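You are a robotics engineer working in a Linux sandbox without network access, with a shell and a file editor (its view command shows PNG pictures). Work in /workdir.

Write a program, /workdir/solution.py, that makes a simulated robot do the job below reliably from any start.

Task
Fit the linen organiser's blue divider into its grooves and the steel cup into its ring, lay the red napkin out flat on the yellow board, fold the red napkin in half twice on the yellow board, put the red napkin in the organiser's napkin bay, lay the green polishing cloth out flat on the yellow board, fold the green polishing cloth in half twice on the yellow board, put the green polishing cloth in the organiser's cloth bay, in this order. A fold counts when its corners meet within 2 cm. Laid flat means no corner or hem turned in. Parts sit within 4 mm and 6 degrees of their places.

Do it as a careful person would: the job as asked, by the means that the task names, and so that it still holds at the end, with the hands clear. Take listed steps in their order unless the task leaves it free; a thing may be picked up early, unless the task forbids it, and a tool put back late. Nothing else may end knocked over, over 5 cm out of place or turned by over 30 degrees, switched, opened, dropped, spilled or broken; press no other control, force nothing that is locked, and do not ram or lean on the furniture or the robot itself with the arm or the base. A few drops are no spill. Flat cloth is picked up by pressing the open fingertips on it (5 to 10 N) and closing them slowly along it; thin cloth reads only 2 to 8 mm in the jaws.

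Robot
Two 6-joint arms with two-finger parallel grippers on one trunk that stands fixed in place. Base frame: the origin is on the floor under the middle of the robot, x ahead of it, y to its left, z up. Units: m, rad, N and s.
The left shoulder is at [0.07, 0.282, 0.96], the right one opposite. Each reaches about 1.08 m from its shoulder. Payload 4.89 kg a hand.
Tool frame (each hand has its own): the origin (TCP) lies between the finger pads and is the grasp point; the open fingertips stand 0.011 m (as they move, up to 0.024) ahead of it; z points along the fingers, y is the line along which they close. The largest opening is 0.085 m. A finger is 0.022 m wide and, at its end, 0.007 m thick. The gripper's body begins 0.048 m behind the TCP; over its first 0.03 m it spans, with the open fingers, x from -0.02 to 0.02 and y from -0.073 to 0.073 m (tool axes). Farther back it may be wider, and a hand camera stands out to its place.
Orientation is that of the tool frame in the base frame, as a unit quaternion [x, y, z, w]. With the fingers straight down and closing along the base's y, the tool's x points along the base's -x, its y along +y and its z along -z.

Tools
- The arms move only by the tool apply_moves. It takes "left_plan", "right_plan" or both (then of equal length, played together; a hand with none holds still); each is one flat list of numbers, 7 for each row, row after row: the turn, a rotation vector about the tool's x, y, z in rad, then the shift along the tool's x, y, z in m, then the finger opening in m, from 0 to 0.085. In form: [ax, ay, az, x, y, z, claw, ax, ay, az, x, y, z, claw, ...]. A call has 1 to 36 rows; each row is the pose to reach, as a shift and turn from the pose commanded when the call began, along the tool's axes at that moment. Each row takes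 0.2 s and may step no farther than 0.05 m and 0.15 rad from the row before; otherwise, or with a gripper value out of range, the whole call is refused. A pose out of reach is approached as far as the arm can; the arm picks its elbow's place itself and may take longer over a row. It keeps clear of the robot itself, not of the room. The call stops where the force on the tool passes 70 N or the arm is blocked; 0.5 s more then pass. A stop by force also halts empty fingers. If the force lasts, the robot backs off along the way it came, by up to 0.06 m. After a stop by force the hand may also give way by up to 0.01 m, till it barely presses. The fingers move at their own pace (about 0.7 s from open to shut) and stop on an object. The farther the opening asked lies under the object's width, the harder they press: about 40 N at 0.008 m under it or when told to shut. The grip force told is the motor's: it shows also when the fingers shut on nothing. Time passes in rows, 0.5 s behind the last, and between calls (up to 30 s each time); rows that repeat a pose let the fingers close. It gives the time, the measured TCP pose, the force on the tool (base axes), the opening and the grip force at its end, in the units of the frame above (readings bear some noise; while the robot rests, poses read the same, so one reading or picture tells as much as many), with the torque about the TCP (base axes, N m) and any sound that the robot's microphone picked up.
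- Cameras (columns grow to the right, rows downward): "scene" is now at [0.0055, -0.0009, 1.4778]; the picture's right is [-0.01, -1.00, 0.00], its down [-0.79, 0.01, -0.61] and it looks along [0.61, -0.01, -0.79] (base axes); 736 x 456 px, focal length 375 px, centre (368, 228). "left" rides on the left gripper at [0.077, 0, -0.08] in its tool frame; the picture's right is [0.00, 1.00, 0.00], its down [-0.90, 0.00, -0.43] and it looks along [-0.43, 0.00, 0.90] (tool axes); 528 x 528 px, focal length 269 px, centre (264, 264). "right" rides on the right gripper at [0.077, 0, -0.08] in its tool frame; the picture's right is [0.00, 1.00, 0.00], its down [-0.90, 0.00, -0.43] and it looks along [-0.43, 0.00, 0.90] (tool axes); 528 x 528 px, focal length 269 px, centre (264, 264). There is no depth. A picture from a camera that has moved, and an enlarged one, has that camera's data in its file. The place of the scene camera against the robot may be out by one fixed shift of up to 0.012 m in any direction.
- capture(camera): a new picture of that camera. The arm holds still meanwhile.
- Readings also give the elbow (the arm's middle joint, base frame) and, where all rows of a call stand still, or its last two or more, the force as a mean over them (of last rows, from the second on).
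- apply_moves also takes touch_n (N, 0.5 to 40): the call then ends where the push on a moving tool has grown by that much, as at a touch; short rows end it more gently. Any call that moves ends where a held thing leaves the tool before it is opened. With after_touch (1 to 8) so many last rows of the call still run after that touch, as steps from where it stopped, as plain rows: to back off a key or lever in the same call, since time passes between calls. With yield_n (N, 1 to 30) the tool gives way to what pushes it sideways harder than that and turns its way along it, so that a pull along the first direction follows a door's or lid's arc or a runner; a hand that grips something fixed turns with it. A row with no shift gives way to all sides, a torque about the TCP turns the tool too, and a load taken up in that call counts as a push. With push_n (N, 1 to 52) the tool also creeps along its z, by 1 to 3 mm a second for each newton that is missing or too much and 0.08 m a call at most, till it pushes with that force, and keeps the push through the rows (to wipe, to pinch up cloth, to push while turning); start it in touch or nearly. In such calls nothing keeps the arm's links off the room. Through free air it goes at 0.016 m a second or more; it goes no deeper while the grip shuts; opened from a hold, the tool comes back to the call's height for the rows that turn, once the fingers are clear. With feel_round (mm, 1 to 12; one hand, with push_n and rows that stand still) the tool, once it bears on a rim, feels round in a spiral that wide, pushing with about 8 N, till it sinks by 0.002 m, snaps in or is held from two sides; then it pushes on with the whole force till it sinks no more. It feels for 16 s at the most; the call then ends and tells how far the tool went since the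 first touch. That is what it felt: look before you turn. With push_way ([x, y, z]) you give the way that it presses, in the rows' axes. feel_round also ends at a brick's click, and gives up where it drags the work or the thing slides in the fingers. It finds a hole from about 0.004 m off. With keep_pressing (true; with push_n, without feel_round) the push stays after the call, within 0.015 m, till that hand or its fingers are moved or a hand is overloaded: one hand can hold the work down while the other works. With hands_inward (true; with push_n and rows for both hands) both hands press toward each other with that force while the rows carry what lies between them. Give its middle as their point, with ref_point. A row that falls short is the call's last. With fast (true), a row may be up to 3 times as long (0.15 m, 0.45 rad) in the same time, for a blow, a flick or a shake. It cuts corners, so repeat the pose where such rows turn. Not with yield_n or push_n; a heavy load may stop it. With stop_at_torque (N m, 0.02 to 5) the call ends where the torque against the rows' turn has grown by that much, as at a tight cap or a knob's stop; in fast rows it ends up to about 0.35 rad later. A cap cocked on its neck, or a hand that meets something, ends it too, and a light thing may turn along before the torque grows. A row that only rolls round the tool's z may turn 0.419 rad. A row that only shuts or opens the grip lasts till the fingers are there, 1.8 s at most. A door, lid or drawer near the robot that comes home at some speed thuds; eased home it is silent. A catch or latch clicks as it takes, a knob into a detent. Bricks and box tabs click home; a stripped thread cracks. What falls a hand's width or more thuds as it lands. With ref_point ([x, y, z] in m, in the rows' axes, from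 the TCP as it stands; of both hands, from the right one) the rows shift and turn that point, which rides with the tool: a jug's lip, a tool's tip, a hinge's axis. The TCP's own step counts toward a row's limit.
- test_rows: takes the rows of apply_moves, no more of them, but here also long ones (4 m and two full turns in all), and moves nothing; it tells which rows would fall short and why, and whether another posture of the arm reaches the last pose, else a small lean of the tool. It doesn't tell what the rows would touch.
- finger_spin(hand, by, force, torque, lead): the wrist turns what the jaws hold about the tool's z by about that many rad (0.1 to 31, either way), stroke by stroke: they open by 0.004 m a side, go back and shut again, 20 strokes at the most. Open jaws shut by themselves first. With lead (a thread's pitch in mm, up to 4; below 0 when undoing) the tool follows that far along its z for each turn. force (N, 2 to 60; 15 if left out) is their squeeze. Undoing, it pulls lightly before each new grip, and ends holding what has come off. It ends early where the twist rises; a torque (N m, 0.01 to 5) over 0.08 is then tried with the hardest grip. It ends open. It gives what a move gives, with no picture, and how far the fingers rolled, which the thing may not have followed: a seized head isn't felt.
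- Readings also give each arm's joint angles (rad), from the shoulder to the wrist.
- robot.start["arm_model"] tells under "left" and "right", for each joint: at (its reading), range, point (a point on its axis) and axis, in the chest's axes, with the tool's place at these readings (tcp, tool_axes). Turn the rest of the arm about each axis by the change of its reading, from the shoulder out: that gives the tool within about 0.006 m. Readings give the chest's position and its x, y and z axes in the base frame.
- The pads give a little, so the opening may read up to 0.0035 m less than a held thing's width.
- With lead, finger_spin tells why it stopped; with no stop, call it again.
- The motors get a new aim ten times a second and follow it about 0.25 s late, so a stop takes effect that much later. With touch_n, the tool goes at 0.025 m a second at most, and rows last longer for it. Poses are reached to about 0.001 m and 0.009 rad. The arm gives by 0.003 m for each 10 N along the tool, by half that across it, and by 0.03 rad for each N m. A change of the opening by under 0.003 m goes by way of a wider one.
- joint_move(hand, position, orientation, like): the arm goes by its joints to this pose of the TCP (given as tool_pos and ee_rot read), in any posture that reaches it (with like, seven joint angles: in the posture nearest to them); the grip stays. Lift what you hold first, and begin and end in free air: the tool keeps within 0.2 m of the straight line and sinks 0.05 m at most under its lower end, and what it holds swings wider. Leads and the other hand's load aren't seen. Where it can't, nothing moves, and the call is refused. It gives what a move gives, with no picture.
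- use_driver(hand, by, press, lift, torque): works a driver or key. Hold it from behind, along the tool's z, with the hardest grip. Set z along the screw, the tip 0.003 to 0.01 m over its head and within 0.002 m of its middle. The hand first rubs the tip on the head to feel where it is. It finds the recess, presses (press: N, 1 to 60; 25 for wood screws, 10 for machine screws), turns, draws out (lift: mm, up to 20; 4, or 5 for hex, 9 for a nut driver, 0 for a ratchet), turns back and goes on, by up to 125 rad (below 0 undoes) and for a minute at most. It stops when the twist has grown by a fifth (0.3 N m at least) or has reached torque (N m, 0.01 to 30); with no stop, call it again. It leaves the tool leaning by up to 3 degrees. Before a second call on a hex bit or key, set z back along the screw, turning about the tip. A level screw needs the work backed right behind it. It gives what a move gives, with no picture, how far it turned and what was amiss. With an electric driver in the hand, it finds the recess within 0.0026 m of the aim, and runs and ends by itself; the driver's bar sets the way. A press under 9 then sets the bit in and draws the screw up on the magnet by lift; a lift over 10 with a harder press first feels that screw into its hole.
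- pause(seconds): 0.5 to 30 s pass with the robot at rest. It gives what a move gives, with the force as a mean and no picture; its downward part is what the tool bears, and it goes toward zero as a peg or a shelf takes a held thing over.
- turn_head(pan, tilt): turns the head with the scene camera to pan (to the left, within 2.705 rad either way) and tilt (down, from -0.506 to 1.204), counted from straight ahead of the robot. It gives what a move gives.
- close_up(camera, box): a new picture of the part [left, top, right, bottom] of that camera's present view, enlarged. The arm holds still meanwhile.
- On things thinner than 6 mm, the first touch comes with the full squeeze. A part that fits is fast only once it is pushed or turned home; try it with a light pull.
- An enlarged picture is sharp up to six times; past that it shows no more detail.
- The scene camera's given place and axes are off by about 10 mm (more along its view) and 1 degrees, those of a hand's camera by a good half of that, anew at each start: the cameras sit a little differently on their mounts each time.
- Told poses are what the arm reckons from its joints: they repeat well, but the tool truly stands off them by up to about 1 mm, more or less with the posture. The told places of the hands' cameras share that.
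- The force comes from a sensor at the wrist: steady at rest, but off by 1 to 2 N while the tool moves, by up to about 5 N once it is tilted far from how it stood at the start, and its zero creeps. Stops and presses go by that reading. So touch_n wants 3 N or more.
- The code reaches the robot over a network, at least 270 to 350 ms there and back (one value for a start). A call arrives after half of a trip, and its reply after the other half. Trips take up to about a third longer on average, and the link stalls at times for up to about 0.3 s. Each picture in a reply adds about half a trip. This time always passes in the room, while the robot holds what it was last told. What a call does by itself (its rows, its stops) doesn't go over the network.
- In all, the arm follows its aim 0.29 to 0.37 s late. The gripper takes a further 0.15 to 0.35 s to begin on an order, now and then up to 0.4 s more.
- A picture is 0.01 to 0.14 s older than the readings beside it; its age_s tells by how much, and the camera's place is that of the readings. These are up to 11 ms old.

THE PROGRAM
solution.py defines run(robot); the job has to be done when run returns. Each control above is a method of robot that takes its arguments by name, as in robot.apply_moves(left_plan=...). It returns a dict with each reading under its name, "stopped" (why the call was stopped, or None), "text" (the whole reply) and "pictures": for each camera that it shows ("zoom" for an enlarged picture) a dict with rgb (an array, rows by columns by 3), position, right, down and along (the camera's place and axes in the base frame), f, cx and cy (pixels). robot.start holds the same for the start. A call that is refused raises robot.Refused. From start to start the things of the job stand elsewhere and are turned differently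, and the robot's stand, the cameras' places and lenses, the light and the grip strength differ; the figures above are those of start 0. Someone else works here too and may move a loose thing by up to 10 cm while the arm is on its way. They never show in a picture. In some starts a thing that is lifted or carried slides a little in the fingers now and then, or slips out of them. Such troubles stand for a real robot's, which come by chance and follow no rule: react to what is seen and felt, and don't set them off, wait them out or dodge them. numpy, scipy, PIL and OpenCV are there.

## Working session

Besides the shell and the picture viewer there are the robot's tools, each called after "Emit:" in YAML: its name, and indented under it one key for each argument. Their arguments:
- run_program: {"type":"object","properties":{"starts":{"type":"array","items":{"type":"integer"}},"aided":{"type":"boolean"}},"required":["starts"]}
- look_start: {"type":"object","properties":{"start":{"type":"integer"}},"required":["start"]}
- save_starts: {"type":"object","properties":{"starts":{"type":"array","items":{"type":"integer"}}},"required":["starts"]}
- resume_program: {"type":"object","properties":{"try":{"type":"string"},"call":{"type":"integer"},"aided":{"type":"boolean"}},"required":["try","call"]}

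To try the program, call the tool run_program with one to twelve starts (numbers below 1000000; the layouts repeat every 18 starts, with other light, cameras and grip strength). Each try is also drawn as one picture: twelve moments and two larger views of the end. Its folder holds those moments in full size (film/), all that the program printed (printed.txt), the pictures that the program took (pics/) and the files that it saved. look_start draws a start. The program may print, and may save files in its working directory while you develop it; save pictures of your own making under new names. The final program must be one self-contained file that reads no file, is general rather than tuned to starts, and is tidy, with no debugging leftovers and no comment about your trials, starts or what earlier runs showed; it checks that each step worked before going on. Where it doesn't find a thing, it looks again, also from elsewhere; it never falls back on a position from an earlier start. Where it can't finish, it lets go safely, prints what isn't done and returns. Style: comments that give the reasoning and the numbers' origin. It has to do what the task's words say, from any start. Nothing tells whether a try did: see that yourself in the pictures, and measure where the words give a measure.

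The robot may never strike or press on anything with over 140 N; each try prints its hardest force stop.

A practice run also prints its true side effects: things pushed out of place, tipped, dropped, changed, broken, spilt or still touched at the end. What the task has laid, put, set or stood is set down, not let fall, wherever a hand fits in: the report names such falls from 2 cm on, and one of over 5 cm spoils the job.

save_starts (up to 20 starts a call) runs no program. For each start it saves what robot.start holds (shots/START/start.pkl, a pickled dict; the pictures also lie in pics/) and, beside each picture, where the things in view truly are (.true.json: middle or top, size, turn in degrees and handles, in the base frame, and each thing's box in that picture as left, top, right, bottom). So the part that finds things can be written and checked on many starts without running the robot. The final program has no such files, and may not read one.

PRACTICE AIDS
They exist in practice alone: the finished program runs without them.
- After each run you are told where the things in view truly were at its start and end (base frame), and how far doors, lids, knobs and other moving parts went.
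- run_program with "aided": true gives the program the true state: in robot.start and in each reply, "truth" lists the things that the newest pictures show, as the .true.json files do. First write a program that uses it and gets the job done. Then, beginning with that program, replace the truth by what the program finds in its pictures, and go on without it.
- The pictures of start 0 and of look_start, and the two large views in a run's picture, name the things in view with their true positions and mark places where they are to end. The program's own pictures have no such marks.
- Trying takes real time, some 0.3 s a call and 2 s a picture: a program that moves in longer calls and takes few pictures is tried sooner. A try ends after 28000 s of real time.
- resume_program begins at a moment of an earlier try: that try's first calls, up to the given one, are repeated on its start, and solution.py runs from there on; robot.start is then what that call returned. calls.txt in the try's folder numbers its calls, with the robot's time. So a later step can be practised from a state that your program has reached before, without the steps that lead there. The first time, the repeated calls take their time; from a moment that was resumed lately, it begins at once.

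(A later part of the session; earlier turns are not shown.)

```bash
cd /workdir/dev; wc src/*; cat src/f_cloths.py
```

```text
   90   488  3209 src/a_head.py
  175  1059  8995 src/b_motion.py
  229  1707 13262 src/c_vision.py
  149   986  7938 src/d_eyes.py
  281  1914 14989 src/e_parts.py
  369  2762 21067 src/f_cloths.py
   33   172  1552 src/g_run.py
 1326  9088 71012 total
# ---------------------------------------------------------------- the cloths

def corners_of(outline, angle):
    """The outline's corners, by their sides in the turned frame: (-, -), (+, -), (+, +), (-, +).

    Blur rounds a corner off by about a pixel, 2 mm, which is added again.
    """
    ways = np.array([-U - V, U - V, U + V, V - U]) @ spin(UP, angle).T
    return outline[(outline @ ways.T).argmax(0)] + ways * .002


def slant(outline, edge):
    """How far most of the outline is turned from the board's edges. What hangs off the table is left out."""
    chords = np.roll(outline, -12, 0) - np.roll(outline, 12, 0)
    chords = chords[(outline[:, 1] > edge + .005) & (outline[:, 0] > outline[:, 0].max() - .2)]
    return np.angle(np.sum((chords[:, 0] + 1j * chords[:, 1]) ** 4)) / 4


def pose_of(corners):
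    """The middle of four corners, and how far their sides are turned."""
    sides = np.roll(corners, -1, 0) - corners
    return corners.mean(0), bearing(sides[0] - sides[2] + np.cross(sides[1] - sides[3], UP))


def measures(corners, length, width):
    """Whether the corners make this rectangle, to the 2 cm that the job allows."""
    sides = np.linalg.norm(np.roll(corners, -1, 0) - corners, axis=1)
    diagonals = np.linalg.norm(corners[:2] - corners[2:], axis=1)
    misses = np.r_[np.sort(sides) - [width, width, length, length], diagonals - np.hypot(length, width)]
    return np.abs(misses).max() < .025


def short(claw):
    """How far the fingertips stand behind their shut place at this opening."""
    return TIP - np.interp(claw, (0, .02, .04, .06, OPEN), (TIP, .0237, .0222, .0185, .011))


def rolled(roll):
    """Tool axes with the fingers swung from straight down toward +v, closing in that same plane."""
    return spin(U, roll) @ heading(U)


class Cloths:
    """Lays out, folds and stows the cloths.

    A pinch leaves a lasting crease, which shortens the cloth and spoils the folds. So a cloth is
    slid till a hem sticks out over the table's edge, and is taken there with a finger on each face.
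    """

    OVERHANG = .022     # a longer hem droops too steeply to be scooped up
    SPOT = np.array([.015, -.005, 0])   # where an open cloth lies: all on the board, and far from the other one
    P = dict(roll=.55, low=.042, near=-.032, grip=.065, arc=.8, claw=.05, pre=.03, ghigh=.04, ginw=.05, gback=.035, gend=.07, wipe=1)
    BITE = .019         # how much of it comes between the pads

    def __init__(self, hands, eyes):
        self.hands, self.eyes = hands, eyes
        self.view = None        # the last picture of the cloth in work
        self.corners = None     # its corners there

    def find(self, colour, first=RIGHT):
        """The cloth's outline. The right camera sees all of the board, the left one the table before it."""
        stations = {RIGHT: ((0, -.11, .34), V), LEFT: ((-.30, 0, .33), U)}
        for hand in sorted(HANDS, key=lambda hand: hand != first):
            self.hands.park(*set(HANDS) - {hand})
            self.view = self.eyes.look(hand, *stations[hand])
            outline = self.view.cloth(colour)
            if outline is not None:
                return outline
        raise Unfinished(f'the {colour} cloth was not found')

    def look(self, colour, first=RIGHT):
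        outline = self.find(colour, first)
        self.corners = corners_of(outline, slant(outline, self.eyes.edge))
        return self.corners

    def alight(self, hand, point, R, claw):
        """Bring the open fingertips to 5 mm over a point of the cloth."""
        hands = self.hands
        hands.park(*set(HANDS) - {hand})
        point = flat(point) + UP * (ground(point) - short(claw))
        hands.travel({hand: (point + UP * .08, R, claw)}, hold=0)
        hands.go({hand: [(point + UP * height, R, claw) for height in (.04, .025, .015, .009, .005)]}, hold=1)

    def rise(self, hand):
        self.hands.go({hand: (self.hands.pos(hand) + UP * .05, None, None)}, step=.025)

    def slide(self, hand, point, R, legs):
        """Press the open fingertips on a point, and draw the cloth along. Each leg is a place and a turn."""
        hands = self.hands
        self.alight(hand, point, R, OPEN)
        stops = [flat(hands.pos(hand))] * 4
        for place, angle in legs:
            change = np.r_[place[:2], angle] - stops[-1]
            rows = int(max(np.linalg.norm(change[:2]) / .012, abs(change[2]) / .06)) + 2
            stops += list(stops[-1] + np.outer(np.arange(1, rows + 1) / rows, change))
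        stops += stops[-1:]
        for first in range(0, len(stops), 36):
            height = hands.pos(hand)[2]
            hands.play({hand: [(np.array([u, v, height]), spin(UP, angle) @ R, OPEN)
                               for u, v, angle in stops[first:first + 36]]}, push_n=7)
        self.rise(hand)

    def scoop(self, hand, u, roll=1., claw=.06, droop=.028):
        """Take the hem that sticks out over the table's edge. True if the fingers hold it.

        Shut on straight, the drooping hem would buckle. So the lower finger first rises along the
        table's face till it carries the hem, and then stays where it is while the upper one comes down.
        """
        hands, R = self.hands, rolled(roll)

        def lower_tip(v, z, claw):
            tip = np.array([u, self.eyes.edge + v, TABLE + z])
            return tip + R[:, 2] * short(claw) + R[:, 1] * claw / 2, R, claw
        hands.travel({hand: lower_tip(-.028, -droop, claw)}, hold=0)
        hands.go({hand: lower_tip(-.004, -droop, claw)}, step=.01, hold=1)
        hands.go({hand: [lower_tip(-.004, 0, claw)] + [lower_tip(-.003, .001, left) for left in np.linspace(claw - .01, 0, int(claw / .0099))]},
                 step=.008, hold=1)
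        hands.grip(0, hand)
        if hands.holds(hand):
            return True
        self.draw_out(hand)
        return False

    def draw_out(self, *holding):
        """Open a little, and draw the lower finger out from under the hem."""
        hands = self.hands
        hands.grip(.012, *holding)
        back = {hand: -V * np.sign(hands.rot(hand)[1, 2]) for hand in holding}
        hands.go({hand: [(hands.pos(hand) + back[hand] * x + UP * z, None, None) for x, z in ((.03, .003), (.04, .04))]
                  for hand in holding}, step=.008)

    def carry(self, grips, stops, step=.02, hold=0):
        """Move the hands, each at its own u, through stops of (v, z, roll)."""
        return self.hands.go({hand: [(np.array([u, v, z]), rolled(roll), None) for v, z, roll in stops]
                              for hand, u in grips.items()}, step=step, hold=hold)

    def make_room(self):
        """Draw the green cloth back if it reaches into the red one's place, as it may after freeing the cup."""
        outline, corner = self.find('green', LEFT), self.SPOT + (V - U) * (CLOTHS['red'] / 2 + .008)
        over = outline[outline[:, 1] < corner[1], 0].max(initial=-1) - corner[0]
        if over > 0:
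            middle = outline.mean(0)
            self.slide(LEFT, middle, heading(U), [(middle - U * (over + .005), 0)])

    def sweep(self, side, first, last):
        """Press the left fingertips on the cloth, and move the one on this side by 4 mm a row. The other stays."""
        point, R = self.hands.pos(LEFT), self.hands.rot(LEFT)
        claws = np.r_[[first] * 3, np.linspace(first, last, int(abs(last - first) / .004) + 1), [last] * 4]
        # The fingers are a row late. A row without any shift would wait for them, hence the 0.4 mm.
        self.hands.play({LEFT: [(point + R @ [.0004 * (row % 2), side * (late - first) / 2, short(late) - short(first)], R, claw)
                                for row, (late, claw) in enumerate(zip(np.r_[first, claws], claws))]}, push_n=7)

    def hop(self, point, angle, side, path):
        """Pinch a dart into the hem, and lift it over the board's edge. True if the fingers had hold of it."""
        hands, claw, P = self.hands, self.P['claw'], self.P
        R = spin(UP, angle) @ heading(U)
        self.alight(LEFT, point - V * side * claw / 2, R, claw)
        self.sweep(side, claw, 0)
        hands.grip(0, LEFT)
        held = hands.holds(LEFT)
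        if held:
            hands.go({LEFT: [(flat(hands.pos(LEFT)) + shift, None, None) for shift in path]}, step=.01, hold=1)
        self.sweep(side, 0, claw + .006)
        self.rise(LEFT)
        return held

    def cross_edge(self, colour):
        """Bring the +u hem up on the board, whose edge is a wall to it.

        A lifted dart clears some 80 mm of the hem to each side. The hem's outer end passes beside the
        board, so one dart near its inner end will do, once the cloth lies far enough out.
        """
        step, side = -BOARD[0], 1 if colour == 'red' else -1
        for attempt in range(4):
            outline = self.find(colour, LEFT)
            corners = corners_of(outline, slant(outline, self.eyes.edge))
            angle = bearing(corners[2] - corners[1]) - np.pi / 2
            hem = outline[((outline - corners[1]) @ spin(UP, angle) @ U > -.014) & (np.abs(outline[:, 1]) < BOARD[1])]
            if hem[:, 0].min() > step + .003:
                return
            if colour == 'red':
                # The green cloth overlaps the red one. It may hide its corner, and must stay out of the pinch.
                green = self.view.cloth('green')
                green = 1 if green is None else green[green[:, 0] > step - .05, 1].min(initial=1)
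                # The less of the cloth hangs off the table the better: at 130 mm it slides off.
                out = min(.03, corners[2, 1] - .01) if corners[2, 1] > green + .015 else .025
                if attempt == 0 and out > .005:
                    point = np.array([corners[:, 0].mean(), self.eyes.edge + out + .016, 0])
                    self.slide(LEFT, point, heading(V), [(point - V * out, 0)])
                    continue
                v = min(np.clip(-.025, corners[2, 1] - .045, corners[2, 1] - .015), green - .012)
            else:
                v = corners[1, 1] + .015
            u = hem[np.abs(hem[:, 1] - v + side * .025).argmin(), 0]
            u = (u if u > step + .035 else min(u, step - .025 * abs(angle))) - .018
            P = self.P
            if colour == 'red':
                path = (0, .005, .055), (.06, .025, .055), (.095, .005, .012), (.10, .005, .004)
            else:
                far = max(step + P['gend'] - u, .05)
                path = (0, -.005, P['ghigh']), (far - .035, -P['ginw'], P['ghigh']), (far - .005, -P['gback'], .012), (far, -P['gback'], .004)
            if self.hop(np.array([u, v, 0]), angle, side, path):
                return
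        raise Unfinished(f"the {colour} cloth could not be lifted over the board's edge")

    def lay_out(self, colour):
        """Bring the open cloth to the middle of the board by stages, with a look after each.

        It is always pulled by its leading hem. Pushed or turned while a hem hangs off the table, it would buckle.
        """
        size, step, edge, hand = CLOTHS[colour], -BOARD[0], self.eyes.edge, LEFT
        if colour == 'red':
            self.make_room()
        self.cross_edge(colour)
        for _ in range(6):
            outline = self.find(colour, hand)
            corners = self.corners = corners_of(outline, slant(outline, edge))
            angle = bearing(corners[2] - corners[1]) - np.pi / 2
            middle, ahead, hand = corners.mean(0), spin(UP, angle) @ U, RIGHT
            lead = corners[1:3].mean(0) - ahead * .025
            if middle[1] > .04:
                point = corners[:2].mean(0) + V * .035
                self.slide(LEFT, point, heading(V), [(point - V * (middle[1] + .01), 0)])
                hand = LEFT
            elif middle[0] > step + .08:
                middle, angle = pose_of(corners)
                if (np.abs(corners[:, :2]) < BOARD - .002).all() and abs(angle) < .1:
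                    if measures(corners, size, size) and cv2.contourArea(np.float32(outline[:, :2])) > .88 * size ** 2:
                        return
                    break
                if corners[:2, 1].min() < edge + .005:      # what hangs off the table is not seen
                    middle = corners[2:].mean(0) - spin(UP, angle) @ V * size / 2
                lead = unit(self.SPOT - middle) * min(.08, 2 * np.linalg.norm(self.SPOT - middle))
                self.slide(RIGHT, middle + lead, spin(UP, angle) @ heading(V), [(self.SPOT + lead @ spin(UP, angle), -angle)])
            elif lead[0] < step + .015:
                self.slide(LEFT, lead - U * .05, heading(U), [(lead - U * .02, 0)])
                hand = LEFT
            else:
                self.slide(RIGHT, lead, spin(UP, angle) @ heading(U), [((self.SPOT[0] + size / 2 - .03, lead[1]), -.6 * angle)])
        raise Unfinished(f'the {colour} cloth would not lie flat on the board')

    def present(self, colour, u, quarters=0):
        """Turn the cloth, and slide it till its -v hem sticks out over the table's edge. Returns its corners."""
        hem, corners, turn = self.eyes.edge - self.OVERHANG, np.roll(self.corners, quarters, 0), quarters * np.pi / 2
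        lengths = np.linalg.norm(corners[[3, 2]] - corners[:2], axis=1)
        packet = lengths.mean() < .2
        for _ in range(5):
            if packet:      # it stands out straight
                middle, angle = corners.mean(0), bearing(corners[1] - corners[0])
            else:           # its hem droops, so that is told by the far side
                corners[:2] = corners[[3, 2]] + [unit(side) * n for side, n in zip(corners[:2] - corners[[3, 2]], lengths)]
                middle, angle = pose_of(corners)
            misses = corners[:2, 1] - hem
            if abs(corners[:2, 0].mean() - u) < .012 and abs(misses.mean()) < .005 and np.abs(misses).max() < .009:
                return corners
            end = np.array([u, hem, 0]) + (middle - corners[:2].mean(0)) @ spin(UP, angle)
            legs = [(0 * U, -angle)] if turn else []
            self.slide(RIGHT, middle, spin(UP, angle + turn) @ heading(V), legs + [(end, -angle)])
            corners, turn = self.look(colour), 0.
        raise Unfinished(f"the {colour} cloth's hem would not come to the table's edge")

    def retreat(self, colour):
        """After a missed scoop, slide the cloth back from the table's edge, to measure it anew."""
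        middle = self.look(colour).mean(0)
        self.slide(RIGHT, middle, heading(V), [(middle * U, 0)])
        self.look(colour)

    def fold_once(self, colour):
        """Lift the cloth by two corners, lay its free hem down, and lay the held hem on that one."""
        hands, edge, size = self.hands, self.eyes.edge, CLOTHS[colour]
        for _ in range(3):
            corners = self.present(colour, .01)
            grips = {LEFT: corners[0, 0] + .018, RIGHT: corners[1, 0] - .018}
            # This pose swings the right shoulder out of the place where the left wrist goes to scoop.
            hands.travel({RIGHT: (np.array([grips[RIGHT], .03, .15]), rolled(.9), .06)}, hold=0)
            if self.scoop(LEFT, grips[LEFT]):
                self.carry({LEFT: grips[LEFT]}, [(edge, .004, .5)])
                if self.scoop(RIGHT, grips[RIGHT]):
                    break
                self.draw_out(LEFT)
            self.retreat(colour)
        else:
            raise Unfinished(f'the {colour} cloth could not be taken by its corners')
        hang, hem = size - self.BITE, -size / 4
        # Drawn in over the table's edge, the free hem is stroked backward and cannot turn under.
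        self.carry(grips, [(edge + .007, .03, .5), (-.12, .15, .4), (-.12, hang + .02, .3), (edge - .033, hang + .02, .3),
                           (edge - .033, hang - .035, .3)], hold=2)
        self.carry(grips, [(hem + .06, hang - .035, .3), (hem + .15, hang - .123, .3), (hem + .085, .07, .35)], .013, 2)
        shifts = {}
        settlings = {'red': ((0, .006, 0), (0, -.001, 0)), 'green': ((-.002, .009, 0), (-.002, -.005, 0))}[colour]
        for index, (hand, settling) in enumerate(zip(HANDS, settlings)):      # let go, the left corner falls back a little
            u = corners[index, 0]
            outline = self.eyes.snap(hand).cloth(colour, (u - .15, hem - .05), (u + .15, hem + .08), 2000)
            free = np.array([u, hem, 0]) if outline is None else corners_of(outline, 0)[index]
            shifts[hand] = free - corners[index] + settling
        across = np.mean([shift[0] for shift in shifts.values()])
        hands.go({hand: [(np.array([grips[hand] + across, edge + shift[1] + v, z]), rolled(.9), None)
                         for v, z in ((.02, .035), (.003, .019))] for hand, shift in shifts.items()}, step=.01, hold=1)
        self.draw_out(*grips)
        if not measures(self.look(colour), size, size / 2):
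            raise Unfinished(f"the {colour} cloth's first fold is not true")

    def fold_again(self, colour):
        """Carry one end of the strip over onto the other. If the strip hung, its two layers would splay."""
        size, quarters = CLOTHS[colour], -1
        for _ in range(3):
            corners, quarters = self.present(colour, -.062, quarters), 0
            grip = min(corners[0, 0] + self.P['grip'], -.058)     # only the left hand can roll over; it reaches no farther
            self.hands.park(RIGHT)
            if self.scoop(LEFT, grip):
                across, along = {'red': (.003, -.001), 'green': (-.005, -.003)}[colour]
                start, end = self.eyes.edge - .003, corners[3, 1] - self.BITE + along
                # The arc is flatter than a half circle, so that it leaves the other end lying still.
                radius = (end - start) / 2
                self.carry({LEFT: grip}, [(start + radius * (1 - np.cos(angle)), self.P['arc'] * radius * np.sin(angle), roll)
                                          for angle, roll in np.linspace((.3, 1.), (2.6, -.9), 9)], .015)
                self.carry({LEFT: grip + corners[3, 0] - corners[0, 0] + across}, [(end, .019, -.9)], .01, 1)
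                self.draw_out(LEFT)
                if measures(self.look(colour), size / 2, size / 2):
                    return
            self.retreat(colour)
            if not measures(self.corners, size, size / 2):
                break
        raise Unfinished(f"the {colour} cloth's second fold is not true")

    def lay_in(self, colour, yaw, stops, step=.01, hold=1):
        """Move the right hand through stops of (way from the bay's middle, z, roll), along v turned by `yaw`."""
        bay, turn = self.eyes.in_organiser(BAYS[colour]), spin(UP, self.eyes.organiser[2] + yaw)
        return self.hands.go({RIGHT: [(bay + turn @ [0, way, z], turn @ rolled(roll), None) for way, z, roll in stops]},
                             step=step, hold=hold)

    def lay_down(self, colour):
        hang, yaw = CLOTHS[colour] / 2 - self.BITE, {'red': -np.pi / 2, 'green': 0}[colour]
        bay, turn = self.eyes.in_organiser(BAYS[colour]), spin(UP, self.eyes.organiser[2] + yaw)
        lean = next((lean for lean in (.7, .9) if self.hands.reaches(RIGHT, bay + turn @ [0, .085, .16], turn @ rolled(lean))), 1.1)
        # Drawn in over the bay's far wall, the free hems are stroked backward and cannot turn under.
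        self.lay_in(colour, yaw, [(-.02, .18, .7), (.085, WALL + hang + .02, lean)], .02, 2)
        far = (self.hands.pos(RIGHT) - bay) @ turn @ V - .002
        self.lay_in(colour, yaw, [(far, WALL + hang - .015, lean), (.03, WALL + .06, .7), (-.032, .042, .55)])
        return yaw

    def stow(self, colour):
        """Take the packet by the middle of its last fold, which keeps the layers in line, and lay it in its bay."""
        hands, edge = self.hands, self.eyes.edge
        self.eyes.find_organiser()
        for _ in range(3):
            grip = self.present(colour, .075)[:2, 0].mean()
            if self.scoop(RIGHT, grip, 1.2, OPEN, .015):
                break
            self.retreat(colour)
        else:
            raise Unfinished(f'the folded {colour} cloth could not be taken')
        self.carry({RIGHT: grip}, [(edge + .007, .03, 1.), (-.14, .18, .7)])
        yaw = self.lay_down(colour)
        point, R = hands.pos(RIGHT), hands.rot(RIGHT)
        hands.go({RIGHT: (point + R[:, 1] * .008, None, .024)}, hold=3)
        self.lay_in(colour, yaw, [(-.032 - .03 * np.sin(.55) + .007, .046 + .03 * np.cos(.55), .55), (-.05, .12, .55)], .008)
        if not self.stowed(colour, self.eyes.look(RIGHT, *self.eyes.OVER_BAYS)):
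            raise Unfinished(f'the {colour} cloth does not lie folded in its bay')

    def stowed(self, colour, view):
        bay, half = self.eyes.in_organiser(BAYS[colour])[:2], CLOTHS[colour] / 2
        outline = view.cloth(colour, bay - .13, bay + .13)
        if outline is None:
            return False
        # Off the board, the pale border is added all round, and the packet's height enlarges it too.
        middle, _, size = rectangle(outline)
        return np.abs(middle[:2] - bay).max() < .03 and half - .03 < size[1] and size[0] < half + .045
```

```bash
cd /workdir/dev; cat src/a_head.py src/b_motion.py src/g_run.py; cat mk.sh
```

```text
"""Stock the linen organiser: fit the divider and the cup, then fold and stow both cloths.

All places are in the board frame. Its origin is the middle of the yellow board's top, u points to
the organiser, v runs from the napkin bay to the cloth bay, and z is up. A hand's pose is the point
where its shut fingertips meet, with the tool's axes as the columns of a matrix.
"""
from functools import partial

import cv2
import numpy as np
from scipy.spatial.transform import Rotation

U, V, UP = np.eye(3)
LEFT, RIGHT = 'left', 'right'
HANDS = (LEFT, RIGHT)

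# The things' own measures (m).
BOARD = np.array([.152, .147])      # half sizes
TABLE = -.004                       # the board is 4 mm thick
LABEL = np.array([.060, .022])      # half sizes of the label on each bay's floor
DIVIDER = np.array([.0825, .0025, .0275])   # half sizes
DIVIDER_FOOT = .002                 # its lower edge while it stands in its rest
CUP_RADIUS, CUP_HEIGHT = .025, .070
CLOTHS = {'red': .25, 'green': .26}         # both are squares
# The organiser, measured from the middle between its grooves.
FLOOR, WALL, RING_TOP = .001, .031, .024
LABELS = {'red': -.090 * V, 'green': .090 * V}
BAYS = {'red': -.087 * V, 'green': .087 * V}
RING = np.array([-.1172, .1440, 0])

# The gripper (m).
OPEN = .085
FINGER = .007                       # a finger's thickness at its end
TIP = .024                          # the shut fingertips, ahead of the TCP
CAMERA = np.array([.077, 0, -.080 - TIP])   # the hand camera, from the shut fingertips
WRIST = .266                        # the wrist, behind the shut fingertips


class Unfinished(Exception):
    """A step could not be done, in spite of its retries."""


def unit(v):
    return np.asarray(v, float) / np.linalg.norm(v)


def flat(p):
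    return np.array([p[0], p[1], 0.])


def spin(axis, angle):
    return Rotation.from_rotvec(unit(axis) * angle).as_matrix()


def bearing(v):
    return float(np.arctan2(v[1], v[0]))


def wrap(angle, period=2 * np.pi):
    return (angle + period / 2) % period - period / 2


def heading(way, lean=0.):
    """Tool axes with the fingers down, closing across `way`, and the camera looking along it.

    A positive lean swings the fingers toward `way`.
    """
    x = -unit(flat(way))
    return np.column_stack([x, np.cross(-UP, x), -UP]) @ spin(-V, lean)


def ground(point):
    """The height of what lies under a point: the board or the table."""
    return 0. if (np.abs(point[:2]) < BOARD).all() else TABLE


def fit(residuals, guess, spread, gates):
    """Gauss-Newton fit that trusts `guess` within `spread`. Residuals that are nan or over a gate are ignored."""
    guess, spread = np.array(guess, float), np.array(spread, float)
    x = guess.copy()
    for gate in gates:
        r = residuals(x)
        slopes = np.nan_to_num(np.column_stack([(residuals(x + step * 1e-3) - r) * 1e3 for step in np.diag(spread)]))
        r = np.nan_to_num(r, nan=gate)
        weights = np.clip(1 - (r / gate) ** 2, 0, 1) ** 2 / gate ** 2
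        x = x - spread * np.linalg.solve(slopes.T @ (slopes * weights[:, None]) + np.eye(len(x)),
                                         slopes.T @ (weights * r) + (x - guess) / spread)
    return x


# ---------------------------------------------------------------- moving

class Arm:
    """One arm's kinematics in the base frame, from the model that the robot gives at the start."""

    def __init__(self, model, chest, chest_axes):
        live = [i for i, axis in enumerate(model['axis']) if np.any(axis)]
        self.rest = np.array(model['at'])[live]
        self.limits = np.array(model['range'])[live]
        self.points = np.array(model['point'])[live] @ chest_axes + chest
        self.axes = np.array([unit(model['axis'][i]) for i in live]) @ chest_axes
        self.tcp = np.array(model['tcp']) @ chest_axes + chest
        self.tool = (np.array(model['tool_axes']) @ chest_axes).T

    def forward(self, angles):
        R, shift, points, axes = np.eye(3), np.zeros(3), [], []
        turns = Rotation.from_rotvec(self.axes * (angles - self.rest)[:, None]).as_matrix()
        for turn, point, axis in zip(turns, self.points, self.axes):
            points.append(R @ point + shift)
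            axes.append(R @ axis)
            shift = shift + R @ (point - turn @ point)
            R = R @ turn
        return R @ self.tcp + shift, R @ self.tool, np.array(points), np.array(axes)

    def reaches(self, tcp, R):
        """Whether the pose has a posture with the elbow still bent and no joint at its stop."""
        angles = self.rest.copy()
        for _ in range(30):
            at, turned, points, axes = self.forward(angles)
            error = np.r_[tcp - at, Rotation.from_matrix(R @ turned.T).as_rotvec() * .3]
            if np.linalg.norm(error) < 3e-4:
                angles[5] = wrap(angles[5])
                slack = min((angles - self.limits[:, 0]).min(), (self.limits[:, 1] - angles).min())
                return angles[2] > .25 and slack > .05
            J = np.c_[np.cross(axes, at - points), axes * .3].T
            step = J.T @ np.linalg.solve(J @ J.T + 1e-4 * np.eye(6), error)
            angles += step * min(1, .5 / np.abs(step).max())
            angles[2] = max(angles[2], .02)
        return False


class Hands:
    """Both arms, moved in the board frame. A goal is (point, axes, opening); None keeps a part."""

    PARKS = {LEFT: (np.array([-.40, .10, .19]), heading(U)), RIGHT: (np.array([.08, -.30, .19]), heading(V))}
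    CLEAR = .10     # fingertips this high pass over everything on the work table

    def __init__(self, robot):
        self.robot = robot
        self.last = dict(robot.start)
        self.origin, self.axes = np.zeros(3), np.eye(3)
        self.offset = {hand: np.zeros(3) for hand in HANDS}     # where a tool truly stands, from its reading
        chest = np.array(self.last['chest position']), np.array(self.last['chest axes'])
        self.arms = {hand: Arm(self.last['arm_model'][hand], *chest) for hand in HANDS}
        self.claw = {hand: min(OPEN, self.gap(hand)) for hand in HANDS}

    def call(self, control, **arguments):
        reply = getattr(self.robot, control)(**arguments)
        self.last.update(reply)
        return reply

    def local(self, point):
        return (np.array(point) - self.origin) @ self.axes

    def rot(self, hand):
        return self.axes.T @ Rotation.from_quat(self.last[hand + '_ee_rot']).as_matrix()

    def pos(self, hand):
        return self.local(self.last[hand + '_tool_pos']) + self.offset[hand] + self.rot(hand)[:, 2] * TIP

    def gap(self, hand):
        return self.last[hand + '_finger_gap']

    def holds(self, hand):
        """Shut on nothing, the fingers read 0; one layer of cloth reads 1.5 mm."""
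        return self.claw[hand] == 0 and self.gap(hand) > .0005

    def force(self, hand):
        return np.array(self.last[hand + '_ft_force']) @ self.axes

    def reaches(self, hand, point, R):
        return self.arms[hand].reaches(self.origin + self.axes @ (point - R[:, 2] * TIP), self.axes @ R)

    def outward(self, hand, point):
        """The level way from the arm's first joint to the point."""
        return flat(point - self.local(self.arms[hand].points[0]))

    def down(self, hand):
        """Straight down, in the hand's axes."""
        return [float(x) for x in -self.rot(hand)[2]]

    def play(self, paths, **options):
        """Run each hand's list of goals as rows. Returns why it stopped early, or None."""
        count = max(map(len, paths.values()))
        for first in range(0, count, 36):
            plans = {}
            for hand, path in paths.items():
                if first and np.linalg.norm(path[min(first, len(path)) - 1][0] - self.pos(hand)) > .03:
                    return 'out of reach'
                R0 = self.rot(hand)
                tcp = self.pos(hand) - R0[:, 2] * TIP
                rows = []
                for point, R, claw in (path + path[-1:] * (count - len(path)))[first:first + 36]:
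                    rows += [*Rotation.from_matrix(R0.T @ R).as_rotvec(), *(point - R[:, 2] * TIP - tcp) @ R0, claw]
                    self.claw[hand] = claw
                plans[hand + '_plan'] = [float(x) for x in rows]
            stopped = self.call('apply_moves', **plans, **options)['stopped']
            if stopped:
                return stopped
        return None

    def split(self, hand, point, R):
        """The tool's axes as a heading angle and a tilt vector.

        The wrist cannot roll through the heading that faces the arm's own base, so the angle is
        counted from the opposite one. The wrist stands 0.127 m beside the plane of the arm.
        """
        hinge = np.cross(-UP, R[:, 2])
        sine = np.linalg.norm(hinge)
        tilt = hinge / max(sine, 1e-9) * np.arctan2(sine, -R[2, 2])
        way = -(Rotation.from_rotvec(-tilt).as_matrix() @ R)[:, 0]
        out = self.outward(hand, point - R[:, 2] * WRIST)
        middle = bearing(out) + (1 if hand == LEFT else -1) * np.arcsin(.127 / np.linalg.norm(out))
        return np.r_[middle + wrap(bearing(way) - middle), tilt]

    def go(self, goals, step=.04, turn=.13, hold=0, **options):
        """Move the hands together along straight lines through their goals, then hold for some rows."""
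        goals = {hand: goal if isinstance(goal, list) else [goal] for hand, goal in goals.items()}
        paths = {hand: [(self.pos(hand), self.rot(hand), self.claw[hand])] for hand in goals}
        for leg in range(max(map(len, goals.values()))):
            legs, rows = {}, 1
            for hand, goal in goals.items():
                a = paths[hand][-1]
                b = [old if new is None else new for old, new in zip(a, goal[min(leg, len(goal) - 1)])]
                start = self.split(hand, *a[:2])
                change = self.split(hand, *b[:2]) - start
                angle = np.linalg.norm(change)
                rows = max(rows, (np.linalg.norm(b[0] - a[0]) + TIP * angle) / step, angle / turn)
                legs[hand] = a[0], b[0] - a[0], start, change, b[2]
            rows = int(np.ceil(rows))
            for hand, (point, shift, start, change, claw) in legs.items():
                for part in np.arange(1, rows + 1) / rows:
                    angle, *tilt = start + change * part
                    R = Rotation.from_rotvec(tilt).as_matrix() @ heading([np.cos(angle), np.sin(angle)])
                    paths[hand].append((point + shift * part, R, claw))
        return self.play({hand: path[1:] + path[-1:] * hold for hand, path in paths.items()}, **options)

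    def travel(self, goals, hold=1):
        """Go up, across and down to each hand's goal."""
        def raised(point):
            return flat(point) + UP * max(point[2], self.CLEAR)
        for inward in (0, .03):     # a stretched arm can rise only if it also draws in
            starts = {hand: self.pos(hand) - unit(self.outward(hand, self.pos(hand))) * inward for hand in goals}
            stopped = self.go({hand: [(raised(starts[hand]), None, None), (raised(point), R, claw), (point, R, claw)]
                               for hand, (point, R, claw) in goals.items()}, step=.045, hold=hold)
            if stopped and stopped != 'out of reach' and 'left the tool' not in stopped:
                raise Unfinished('an arm was stopped on its way: ' + stopped)
            if all(np.linalg.norm(self.pos(hand) - goal[0]) < .03 for hand, goal in goals.items()):
                return

    def park(self, *hands):
        away = [hand for hand in hands if np.linalg.norm(self.pos(hand) - self.PARKS[hand][0]) > .02]
        if away:
            self.travel({hand: (*self.PARKS[hand], OPEN) for hand in away}, hold=0)

    def grip(self, claw, *hands):
        self.claw.update({hand: claw for hand in hands})
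        self.call('apply_moves', **{hand + '_plan': [0.] * 6 + [float(claw)] for hand in hands})

    def press(self, hand, force, rows, **options):
        """Creep straight down until the hand pushes with this force."""
        return self.play({hand: [(self.pos(hand), self.rot(hand), self.claw[hand])] * rows},
                         push_n=force, push_way=self.down(hand), **options)


# ---------------------------------------------------------------- the job

def withdraw(hands):
    """Set down on the board whatever a hand still holds, and take both hands clear."""
    for hand, u in ((RIGHT, .08), (LEFT, -.08)):
        if hands.holds(hand):
            hands.travel({hand: (U * u + UP * hands.CLEAR, hands.rot(hand), 0.)})
            hands.go({hand: (U * u, None, None)}, step=.005, touch_n=5)
            hands.grip(OPEN, hand)
        hands.park(hand)


def run(robot):
    hands = Hands(robot)
    eyes = Eyes(hands)
    parts, cloths = Parts(hands, eyes), Cloths(hands, eyes)
    steps = [('find the board and the organiser', eyes.survey),
             ('fit the divider', parts.fit_divider), ('fit the cup', parts.fit_cup)]
    for colour in CLOTHS:
        steps += [(f'{verb} the {colour} cloth', partial(step, colour))
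                  for verb, step in (('lay out', cloths.lay_out), ('fold', cloths.fold_once),
                                     ('fold again', cloths.fold_again), ('put away', cloths.stow))]
    for done, (_, step) in enumerate(steps):
        try:
            step()
        except (Unfinished, robot.Refused) as reason:
            print(f'Stopped: {reason}. Not done: ' + ', '.join(name for name, _ in steps[done:]) + '.')
            break
    try:
        if eyes.organiser is not None:      # before that there is no board frame, and nothing is held
            withdraw(hands)
    except (Unfinished, robot.Refused) as reason:
        print(f'The hands could not be taken clear: {reason}.')
#!/bin/bash
cd /workdir/dev; cat src/[a-x]_*.py "$@" > ../solution.py; python3 -m py_compile ../solution.py && echo ok
```

```bash
cd /workdir/dev; cat src/c_vision.py src/d_eyes.py
```

```text
# ---------------------------------------------------------------- seeing

# Hue range (degrees) and least saturation; wide enough for the cameras' colour casts.
# The blue limit leaves out the pale blue of the next table.
COLOURS = {'yellow': (40, 72, .24), 'red': (-20, 16, .42), 'green': (110, 180, .20), 'blue': (190, 235, .34)}


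def disc(radius):
    return cv2.getStructuringElement(cv2.MORPH_ELLIPSE, (2 * radius + 1,) * 2)


def blobs(mask):
    """The outer contours in a mask, largest first."""
    found = cv2.findContours(mask.astype(np.uint8), cv2.RETR_EXTERNAL, cv2.CHAIN_APPROX_NONE)[0]
    return sorted((contour[:, 0] for contour in found), key=cv2.contourArea, reverse=True)


def rectangle(points):
    """Middle, angle of the long side and (long, short) sizes of the least rectangle round the points."""
    middle, size, angle = cv2.minAreaRect(np.float32(points)[:, :2] * 1000)
    angle = np.radians(angle) + (np.pi / 2 if size[1] > size[0] else 0)
    return flat(middle) / 1000, wrap(angle, np.pi), np.sort(size)[::-1] / 1000


def edge_ways(image, grain):
    """Cosine and sine of the gradient's doubled angle, fading to 0 for slopes under `grain`.

    Doubled, because steel is lighter than its ground here and darker there.
    """
    image = cv2.GaussianBlur(image, (0, 0), .8)
    gu, gv = (cv2.Sobel(image, cv2.CV_32F, *order, scale=1 / 8) for order in ((1, 0), (0, 1)))
    power = (gu * gu + gv * gv + grain ** 2).sum(2)
    return (gu * gu - gv * gv).sum(2) / power, (2 * gu * gv).sum(2) / power


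class View:
    """A picture with its camera, which `locate` sets in the board frame."""

    def __init__(self, camera, picture):
        self.camera, self.rgb, self.f = camera, picture['rgb'], picture['f']
        self.centre = np.array([picture['cx'], picture['cy']]) - .5
        self.told = np.array(picture['position']), np.column_stack([picture[k] for k in ('right', 'down', 'along')])
        self.outlines, self.edges = {}, None

    def locate(self, origin, axes, mount):
        """`mount` is how the camera truly sits against its told place: a shift and a turn."""
        place, R = self.told
        self.place = (place + R @ mount[:3] - origin) @ axes
        self.R = axes.T @ R @ Rotation.from_rotvec(mount[3:]).as_matrix()
        return self

    def pixels(self, points):
        seen = (points - self.place) @ self.R
        return self.centre + self.f * seen[..., :2] / np.maximum(seen[..., 2:], 1e-3)

    def cast(self, pixels, z):
        """Where the pixels' rays meet the level plane at this height."""
        rays = np.c_[(pixels - self.centre) / self.f, np.ones(len(pixels))] @ self.R.T
        return self.place + rays * ((z - self.place[2]) / np.minimum(rays[:, 2:], -1e-3))

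    def plan(self, image, z, middle, half, step):
        """The image as seen straight down on a level plane; columns follow u and rows follow v."""
        u, v = np.meshgrid(*(m + np.arange(-half, half + step / 2, step) for m in middle[:2]))
        where = self.pixels(np.dstack([u, v, np.full_like(u, z)])).astype(np.float32)
        return cv2.remap(np.float32(image), where[..., 0], where[..., 1], cv2.INTER_LINEAR)

    def mask(self, colour):
        low, high, least = COLOURS[colour]
        smooth = cv2.GaussianBlur(np.float32(self.rgb) / 255, (0, 0), .8)
        hue, saturation, value = np.moveaxis(cv2.cvtColor(smooth, cv2.COLOR_RGB2HSV), -1, 0)
        return ((hue - low) % 360 < high - low) & (saturation > least) & (value > .15)

    def outline(self, colour):
        """Points where the colour falls to half its strength, to a quarter of a pixel."""
        if colour not in self.outlines:
            r, g, b = np.moveaxis(cv2.GaussianBlur(np.float32(self.rgb), (0, 0), .7), -1, 0)
            strength = {'yellow': g - b, 'red': r - g, 'green': g - r}[colour]
            inner = cv2.erode(np.float32(self.mask(colour)), disc(1))
            level = cv2.blur(strength * inner, (21, 21)) / np.maximum(cv2.blur(inner, (21, 21)), 1e-3)
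            # The board and the labels are some 100 strong; dark things that the board lights are under 25.
            share = cv2.resize(np.where(level > 30, strength / np.maximum(level, 30), 0), None, fx=4, fy=4)
            edges = [(edge[::16] - 1.5) / 4 for edge in blobs(share > .5) if cv2.contourArea(edge) > 2000]
            self.outlines[colour] = self.within(np.vstack(edges + [np.zeros((0, 2))]))
        return self.outlines[colour]

    def within(self, pixels):
        return pixels[((pixels > 3) & (pixels < np.array(self.rgb.shape[1::-1]) - 4)).all(1)]

    def outside(self, colour, z, middle, yaw, half):
        """The colour's outline on a plane, and how many pixels it lies outside a rectangle there."""
        points = self.cast(self.outline(colour), z)
        beyond = (np.abs(((points - middle) @ spin(UP, yaw))[:, :2]) - half).max(1)
        return points, beyond * self.f / np.linalg.norm(points - self.place, axis=1)

    def board_errors(self):
        """The cloths hide the board's -u edge, so that one is left out."""
        points, errors = self.outside('yellow', 0, 0, 0, BOARD)
        return np.where(points[:, 0] > -.09, errors, np.nan)

    def label_errors(self, organiser):
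        middle, yaw = flat(organiser), organiser[2]
        return np.concatenate([self.outside(colour, FLOOR, middle + spin(UP, yaw) @ place, yaw, LABEL)[1]
                               for colour, place in LABELS.items()])

    def organiser_guess(self):
        """The organiser's (u, v, yaw) from a patch of the size of one of its labels, or None."""
        for colour, place in LABELS.items():
            for edge in blobs(cv2.morphologyEx(np.uint8(self.mask(colour)), cv2.MORPH_CLOSE, disc(2)))[:8]:
                middle, yaw, size = rectangle(self.cast(edge, FLOOR))
                if np.abs(size / LABEL / 2 - 1).max() < .17 and middle[0] > BOARD[0] and abs(yaw) < .7:
                    return np.r_[(middle - spin(UP, yaw) @ place)[:2], yaw]
        return None

    def divider_errors(self, edge, middle, R):
        """How many pixels each edge point lies outside the outline of a divider in this pose."""
        signs = np.array([(a, b, c) for a in (-1, 1) for b in (-1, 1) for c in (-1, 1)])
        corners = self.pixels(middle + (signs * DIVIDER) @ R.T)
        hull = corners[cv2.convexHull(np.float32(corners), returnPoints=False)[:, 0]]
        sides = np.roll(hull, -1, 0) - hull
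        normals = sides[:, ::-1] * [1, -1] / np.linalg.norm(sides, axis=1)[:, None]
        return (edge @ normals.T - (hull * normals).sum(1)).max(1)

    def divider_edge(self):
        pieces = [edge for edge in blobs(self.mask('blue')) if len(edge) > 60]
        return self.within(np.vstack(pieces + [np.zeros((0, 2))]))[::2]

    def upright_divider(self, foot):
        """The (u, v, yaw) of the divider, standing with its lower edge at this height, or None."""
        edge, best = self.divider_edge(), (0, None)

        def errors(x):
            return self.divider_errors(edge, flat(x) + UP * (foot + DIVIDER[2]), spin(UP, x[2]))
        for piece in blobs(self.mask('blue'))[:3]:
            top = self.cast(piece, foot + 2 * DIVIDER[2])
            middle, yaw, size = rectangle(top)
            if not .09 < size[0] < .22:
                continue
            # Cast on the plane of the top edge, the side face falls toward the camera.
            away = spin(UP, yaw) @ V
            away *= np.sign(away @ (middle - self.place))
            middle = middle + away * (size[1] / 2 - DIVIDER[1])
            pose = fit(errors, [*middle[:2], yaw], [.03, .03, .2], (30, 20, 12, 8, 5, 3, 3, 3))
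            best = max(best, ((np.abs(errors(pose)) < 2).sum() * 2 / len(piece), pose), key=lambda b: b[0])
        # The face that the yellow board lights may not show as blue, and then half the outline fits.
        return best[1] if best[0] > .33 else None

    def divider_ends(self, pose, foot):
        """Where the divider's top edge ends, along its length from `pose`; nan for an end out of view."""
        turn, along = spin(UP, pose[2]), np.arange(-.11, .11, .0002)
        line = flat(pose) + UP * (foot + 2 * DIVIDER[2]) + np.outer(along, turn @ U)
        where = np.float32([self.pixels(line + turn @ V * side) for side in (-.001, 0, .001)])
        blue = cv2.remap(np.float32(self.rgb[..., 2]) - self.rgb[..., 0], where[..., 0], where[..., 1],
                         cv2.INTER_LINEAR, borderValue=np.nan).mean(0)
        ends = []
        for order in (slice(None), slice(None, None, -1)):
            strength = np.nan_to_num(blue[order])
            near = np.argmax(strength > 45)
            # Half way between the ground and the edge's own blue, 2 to 5 mm inside.
            level = (strength[near + 10:near + 25].mean() + strength[max(near - 20, 0)]) / 2 if near < 600 else np.inf
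            first = np.argmax(strength > level)
            ends.append(along[order][first] if first > 10 and np.isfinite(blue[order][first - 10]) else np.nan)
        return np.array(ends)

    def cloth(self, colour, low=(-.5, -.4), high=(.17, .4), least=7000):
        """The outline of the largest piece of this cloth between two places, or None."""
        def above(mask):
            return np.uint8(self.plan(mask, .002, (0, 0), .5, .001) > .5)
        places = np.dstack(np.meshgrid(*[np.arange(-500, 501) / 1000] * 2))
        piece = above(self.mask(colour)) & ((places > low) & (places < high)).all(2)
        piece = cv2.morphologyEx(cv2.morphologyEx(piece, cv2.MORPH_OPEN, disc(1)), cv2.MORPH_CLOSE, disc(9))
        # The green cloth has a pale border, 10 mm wide. On the board, a hem ends where the yellow begins.
        piece = cv2.dilate(piece, np.ones((21, 21) if colour == 'green' else (1, 1)))
        piece |= cv2.dilate(piece, disc(5)) & (np.abs(places) < BOARD - .003).all(2)
        piece &= ~above(np.any([self.mask(other) for other in COLOURS if other != colour], 0))
        edges = blobs(cv2.morphologyEx(piece, cv2.MORPH_OPEN, disc(1)))
        if edges and cv2.contourArea(edges[0]) > least:
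            return np.c_[edges[0] / 1000 - .5, np.zeros(len(edges[0]))]
        return None

    def rim_scores(self, z, middle, half, step):
        """For each place in a square, the share of a circle of the cup's size that shows as an edge."""
        margin = int(round(CUP_RADIUS / step)) + 4
        ways = edge_ways(self.plan(np.sqrt(self.rgb / 255), z, middle, half + margin * step, step), 12 * step)
        u, v = np.meshgrid(*[np.arange(-margin, margin + 1) * step] * 2)
        ring = np.exp(-((np.hypot(u, v) - CUP_RADIUS + .0005) / .0012) ** 2)
        angle = 2 * np.arctan2(v, u)
        scores = sum(cv2.filter2D(part, -1, np.float32(ring * wave(angle) / ring.sum()))
                     for part, wave in zip(ways, (np.cos, np.sin)))
        return scores[margin:-margin, margin:-margin]

    def side_scores(self, places, yaw):
        """For a cup that lies at each place, how well its two sides and two ends all show as edges."""
        if self.edges is None:
            self.edges = cv2.GaussianBlur(np.dstack(edge_ways(np.sqrt(np.float32(self.rgb) / 255), .012)), (0, 0), 1.2)
            # The green cloth's checks make rectangles of all sizes.
            self.edges[cv2.erode(cv2.dilate(np.uint8(self.mask('green')), disc(7)), disc(10)) > 0] = 0
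        axis, side = spin(UP, yaw).T[:2]
        seen = self.place - places
        facing = np.arctan2(seen @ side, seen[:, 2])[:, None]
        grazing = np.arccos(CUP_RADIUS / np.hypot(seen @ side, seen[:, 2]))[:, None]
        run, ones = np.linspace(-.9, .9, 9)[None], np.ones((1, 9))
        scores = []
        for along, around in [(run, ones), (run, -ones), (ones, run * .8), (-ones, run * .8)]:
            angle = (facing + grazing * around)[..., None]
            line = self.pixels(places[:, None] + axis * along[..., None] * CUP_HEIGHT / 2
                               + (side * np.sin(angle) + UP * np.cos(angle)) * CUP_RADIUS).astype(np.float32)
            way = np.gradient(line[..., 0] + 1j * line[..., 1], axis=1)
            found = cv2.remap(self.edges, line[..., 0], line[..., 1], cv2.INTER_LINEAR) @ [1, 1j]
            scores.append(-(found / (way / np.abs(way)) ** 2).real.mean(1))
        return (np.mean(scores, 0) + np.min(scores, 0)) / 2


def lying_cup(views, middle, half):
    """The best place and axis for a cup on its side in a square, and their score from 0 to 1."""
    span = np.arange(-half, half, .004)
    places = np.array([[middle[0] + u, middle[1] + v, CUP_RADIUS + TABLE / 2] for u in span for v in span])
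    yaws = np.arange(0, np.pi, np.pi / 24)
    scores = np.array([np.mean([view.side_scores(places, yaw) for view in views], 0) for yaw in yaws])
    turn, index = np.unravel_index(scores.argmax(), scores.shape)
    return flat(places[index]), spin(UP, yaws[turn]) @ U, scores.max()


def cup_rim(views, z, middle, half, step=.001):
    """The best place for the cup's rim at this height in a square, and its score from 0 to 1."""
    scores = np.mean([view.rim_scores(z, middle, half, step) for view in views], 0)
    row, column = np.unravel_index(scores.argmax(), scores.shape)
    return flat(middle) + flat(np.array([column, row]) * step - half), scores.max()


class Eyes:
    """Takes pictures, and finds the board frame and how the hand cameras sit on their mounts."""

    # Camera place, heading and lean of the survey. Opposite headings tell a camera's own shift
    # from the board's, and the spread of places tells its roll from the board's turn.
    SURVEY = {
        RIGHT: [((.17, -.10, .27), V, 0), ((.26, -.07, .20), V, 0), ((.25, 0, .27), -U, 0), ((.12, .02, .20), U, 0),
                ((.03, 0, .27), U, 0), ((-.06, .04, .24), V, .2)],
        LEFT: [((-.08, -.03, .22), V, 0), ((-.10, 0, .27), U, 0), ((-.03, .18, .27), -V, 0), ((.15, .05, .21), -U, -.35),
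               ((-.12, .15, .22), U, 0), ((-.30, .02, .30), U, 0)]}

    OVER_BAYS = (.25, .02, .27), -U, -.2

    def __init__(self, hands):
        self.hands = hands
        self.mounts = {camera: np.zeros(6) for camera in (LEFT, RIGHT, 'scene')}
        self.organiser = None       # (u, v, yaw)
        self.edge = None            # the v of the table's front edge

    def placed(self, view):
        hands = self.hands
        origin = hands.origin - hands.axes @ hands.offset.get(view.camera, np.zeros(3))
        return view.locate(origin, hands.axes, self.mounts[view.camera])

    def snap(self, camera):
        return self.placed(View(camera, self.hands.call('capture', camera=camera)['pictures'][camera]))

    def look(self, hand, place, way, lean=0.):
        """Bring a hand's camera to this place and take a picture."""
        R = heading(way, lean)
        self.hands.travel({hand: (np.array(place) - R @ CAMERA, R, OPEN)})
        return self.snap(hand)

    def in_organiser(self, place):
        return flat(self.organiser) + spin(UP, self.organiser[2]) @ place

    def sight_board(self):
        """A first board frame from the head camera, good to some 3 cm. The labels tell which way is u."""
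        hands, view = self.hands, self.snap('scene')
        heights = np.arange(.55, .95, .002)
        for edge in blobs(view.mask('yellow'))[:2]:
            # The board's known size tells its height.
            view.locate(np.zeros(3), np.eye(3), np.zeros(6))
            z = min(heights, key=lambda z: abs(rectangle(view.cast(edge, z))[2].sum() - 2 * BOARD.sum()))
            middle, yaw, size = rectangle(view.cast(edge, z))
            for quarter in range(4 if np.abs(size - 2 * BOARD).max() < .02 else 0):
                origin, axes = middle + UP * z, spin(UP, yaw + quarter * np.pi / 2)
                self.organiser = view.locate(origin, axes, np.zeros(6)).organiser_guess()
                if self.organiser is not None:
                    hands.origin, hands.axes = origin, axes
                    return True
        return False

    def find_board(self):
        hands = self.hands
        if self.sight_board():
            return
        # The hands may hide the labels: take them up and aside, then look round.
        hands.go({hand: [(flat(hands.pos(hand)) + UP * 1.08, None, None), (np.array([.5, side, 1.08]), None, None)]
                  for hand, side in ((LEFT, .42), (RIGHT, -.5))})
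        for pan, tilt in ((0, .9), (-.3, .8), (.3, .8), (-.8, .8), (.8, .8), (0, .6)):
            hands.call('turn_head', pan=pan, tilt=tilt)
            if self.sight_board():
                return
        raise Unfinished('the yellow board and the organiser were not found')

    def touch_board(self):
        """No picture from above tells the board's height from the camera's, so feel it."""
        hands = self.hands
        hands.travel({RIGHT: (np.array([.03, -.04, .07]), heading(V), 0.)})
        for _ in range(3):
            if hands.go({RIGHT: (hands.pos(RIGHT) - UP * .05, None, None)}, step=.005, touch_n=4):
                hands.press(RIGHT, 4, 5)
                hands.origin = hands.origin + UP * hands.pos(RIGHT)[2]
                return
        raise Unfinished('the board was not felt where it was seen')

    def touch_edge(self):
        """Feel for the table's front edge with the shut fingertips, from the open side."""
        hands, R = self.hands, spin(U, 1.) @ heading(U)
        hands.travel({RIGHT: (np.array([.12, -BOARD[1] - .07, TABLE - .016]), R, 0.)})
        if not hands.go({RIGHT: (hands.pos(RIGHT) + V * .07, None, None)}, step=.004, touch_n=4):
            raise Unfinished("the table's edge was not felt before the board")
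        # What touches is the upper finger's outer edge.
        self.edge = hands.pos(RIGHT)[1] + FINGER * np.cos(1.)
        hands.go({RIGHT: (hands.pos(RIGHT) - V * .02, None, None)})

    def calibrate(self, views):
        """Fit the board frame, the organiser and both camera mounts to the edges in these pictures."""
        hands = self.hands
        origin, axes = hands.origin, hands.axes

        def errors(x, labels, views=views):
            hands.origin, hands.axes = origin + axes @ flat(x), axes @ spin(UP, x[2])
            self.organiser, self.mounts[LEFT], self.mounts[RIGHT] = x[3:6], x[6:12], x[12:18]
            hands.offset[LEFT] = flat(x[20:])       # the arms may differ by 2 mm; the right one sets the frame
            # Two numbers are how far each camera's blur moves an edge, in pixels.
            return np.concatenate([
                np.r_[self.placed(view).board_errors(), view.label_errors(self.organiser) if labels else []]
                - x[18 + (view.camera == RIGHT)] for view in views])
        spread = [.03, .03, .05] * 2 + [.005, .005, .01, .008, .008, .008] * 2 + [.3, .3, .002, .002]
        # The frame comes first, or the mounts would take up its error. The labels come last: they are
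        # narrower than the first frame may be off.
        x = np.zeros(len(spread))
        x[:3] = fit(lambda frame: errors(np.r_[frame, x[3:]], False), x[:3], spread[:3], (60, 60, 50, 40, 30, 30, 25, 25))
        x = fit(lambda x: errors(x, False), x, spread, (25, 25, 20, 20, 15, 12, 8, 5))
        errors(x, False)
        guesses = [guess for guess in (view.organiser_guess() for view in views) if guess is not None]
        if not guesses:
            return False
        x[3:6] = np.median(guesses, 0)
        x = fit(lambda x: errors(x, True), x, spread, (10, 8, 5, 3, 2, 2, 1.5, 1.5))
        # With a right fit, most points that lie near an edge lie on it, in every picture.
        misfits = [np.abs(errors(x, True, [view])) for view in views]
        return all((misfit < 1.5).sum() > max(20, .5 * (misfit < 10).sum()) for misfit in misfits)

    def survey(self):
        hands = self.hands
        self.find_board()
        hands.park(*HANDS)
        self.touch_board()
        for _ in range(2):
            views = []
            for hand, stations in self.SURVEY.items():
                views += [self.look(hand, *station) for station in stations]
                hands.park(hand)
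            if self.calibrate(views):
                return self.touch_edge()
        raise Unfinished('the pictures of the board and the organiser do not agree')

    def read_labels(self, views):
        """The organiser's (u, v, yaw) as these pictures show it, or None. A cloth may cover one label."""
        guesses = [guess for guess in (view.organiser_guess() for view in views) if guess is not None]
        if not guesses:
            return None
        return fit(lambda x: np.concatenate([view.label_errors(x) for view in views]),
                   np.median(guesses, 0), [.02, .02, .1], (12, 8, 5, 3, 2, 2))

    def find_organiser(self):
        """The organiser is loose, so look anew where it is. Returns the pictures."""
        self.hands.park(LEFT)
        for stations in ((((.17, -.10, .27), V), ((.12, .02, .20), U), self.OVER_BAYS), (((.12, -.05, .36), U),)):
            views = [self.look(RIGHT, *station) for station in stations]
            organiser = self.read_labels(views)
            if organiser is not None:
                self.organiser = organiser
                return views
        raise Unfinished('the organiser was not found')
```

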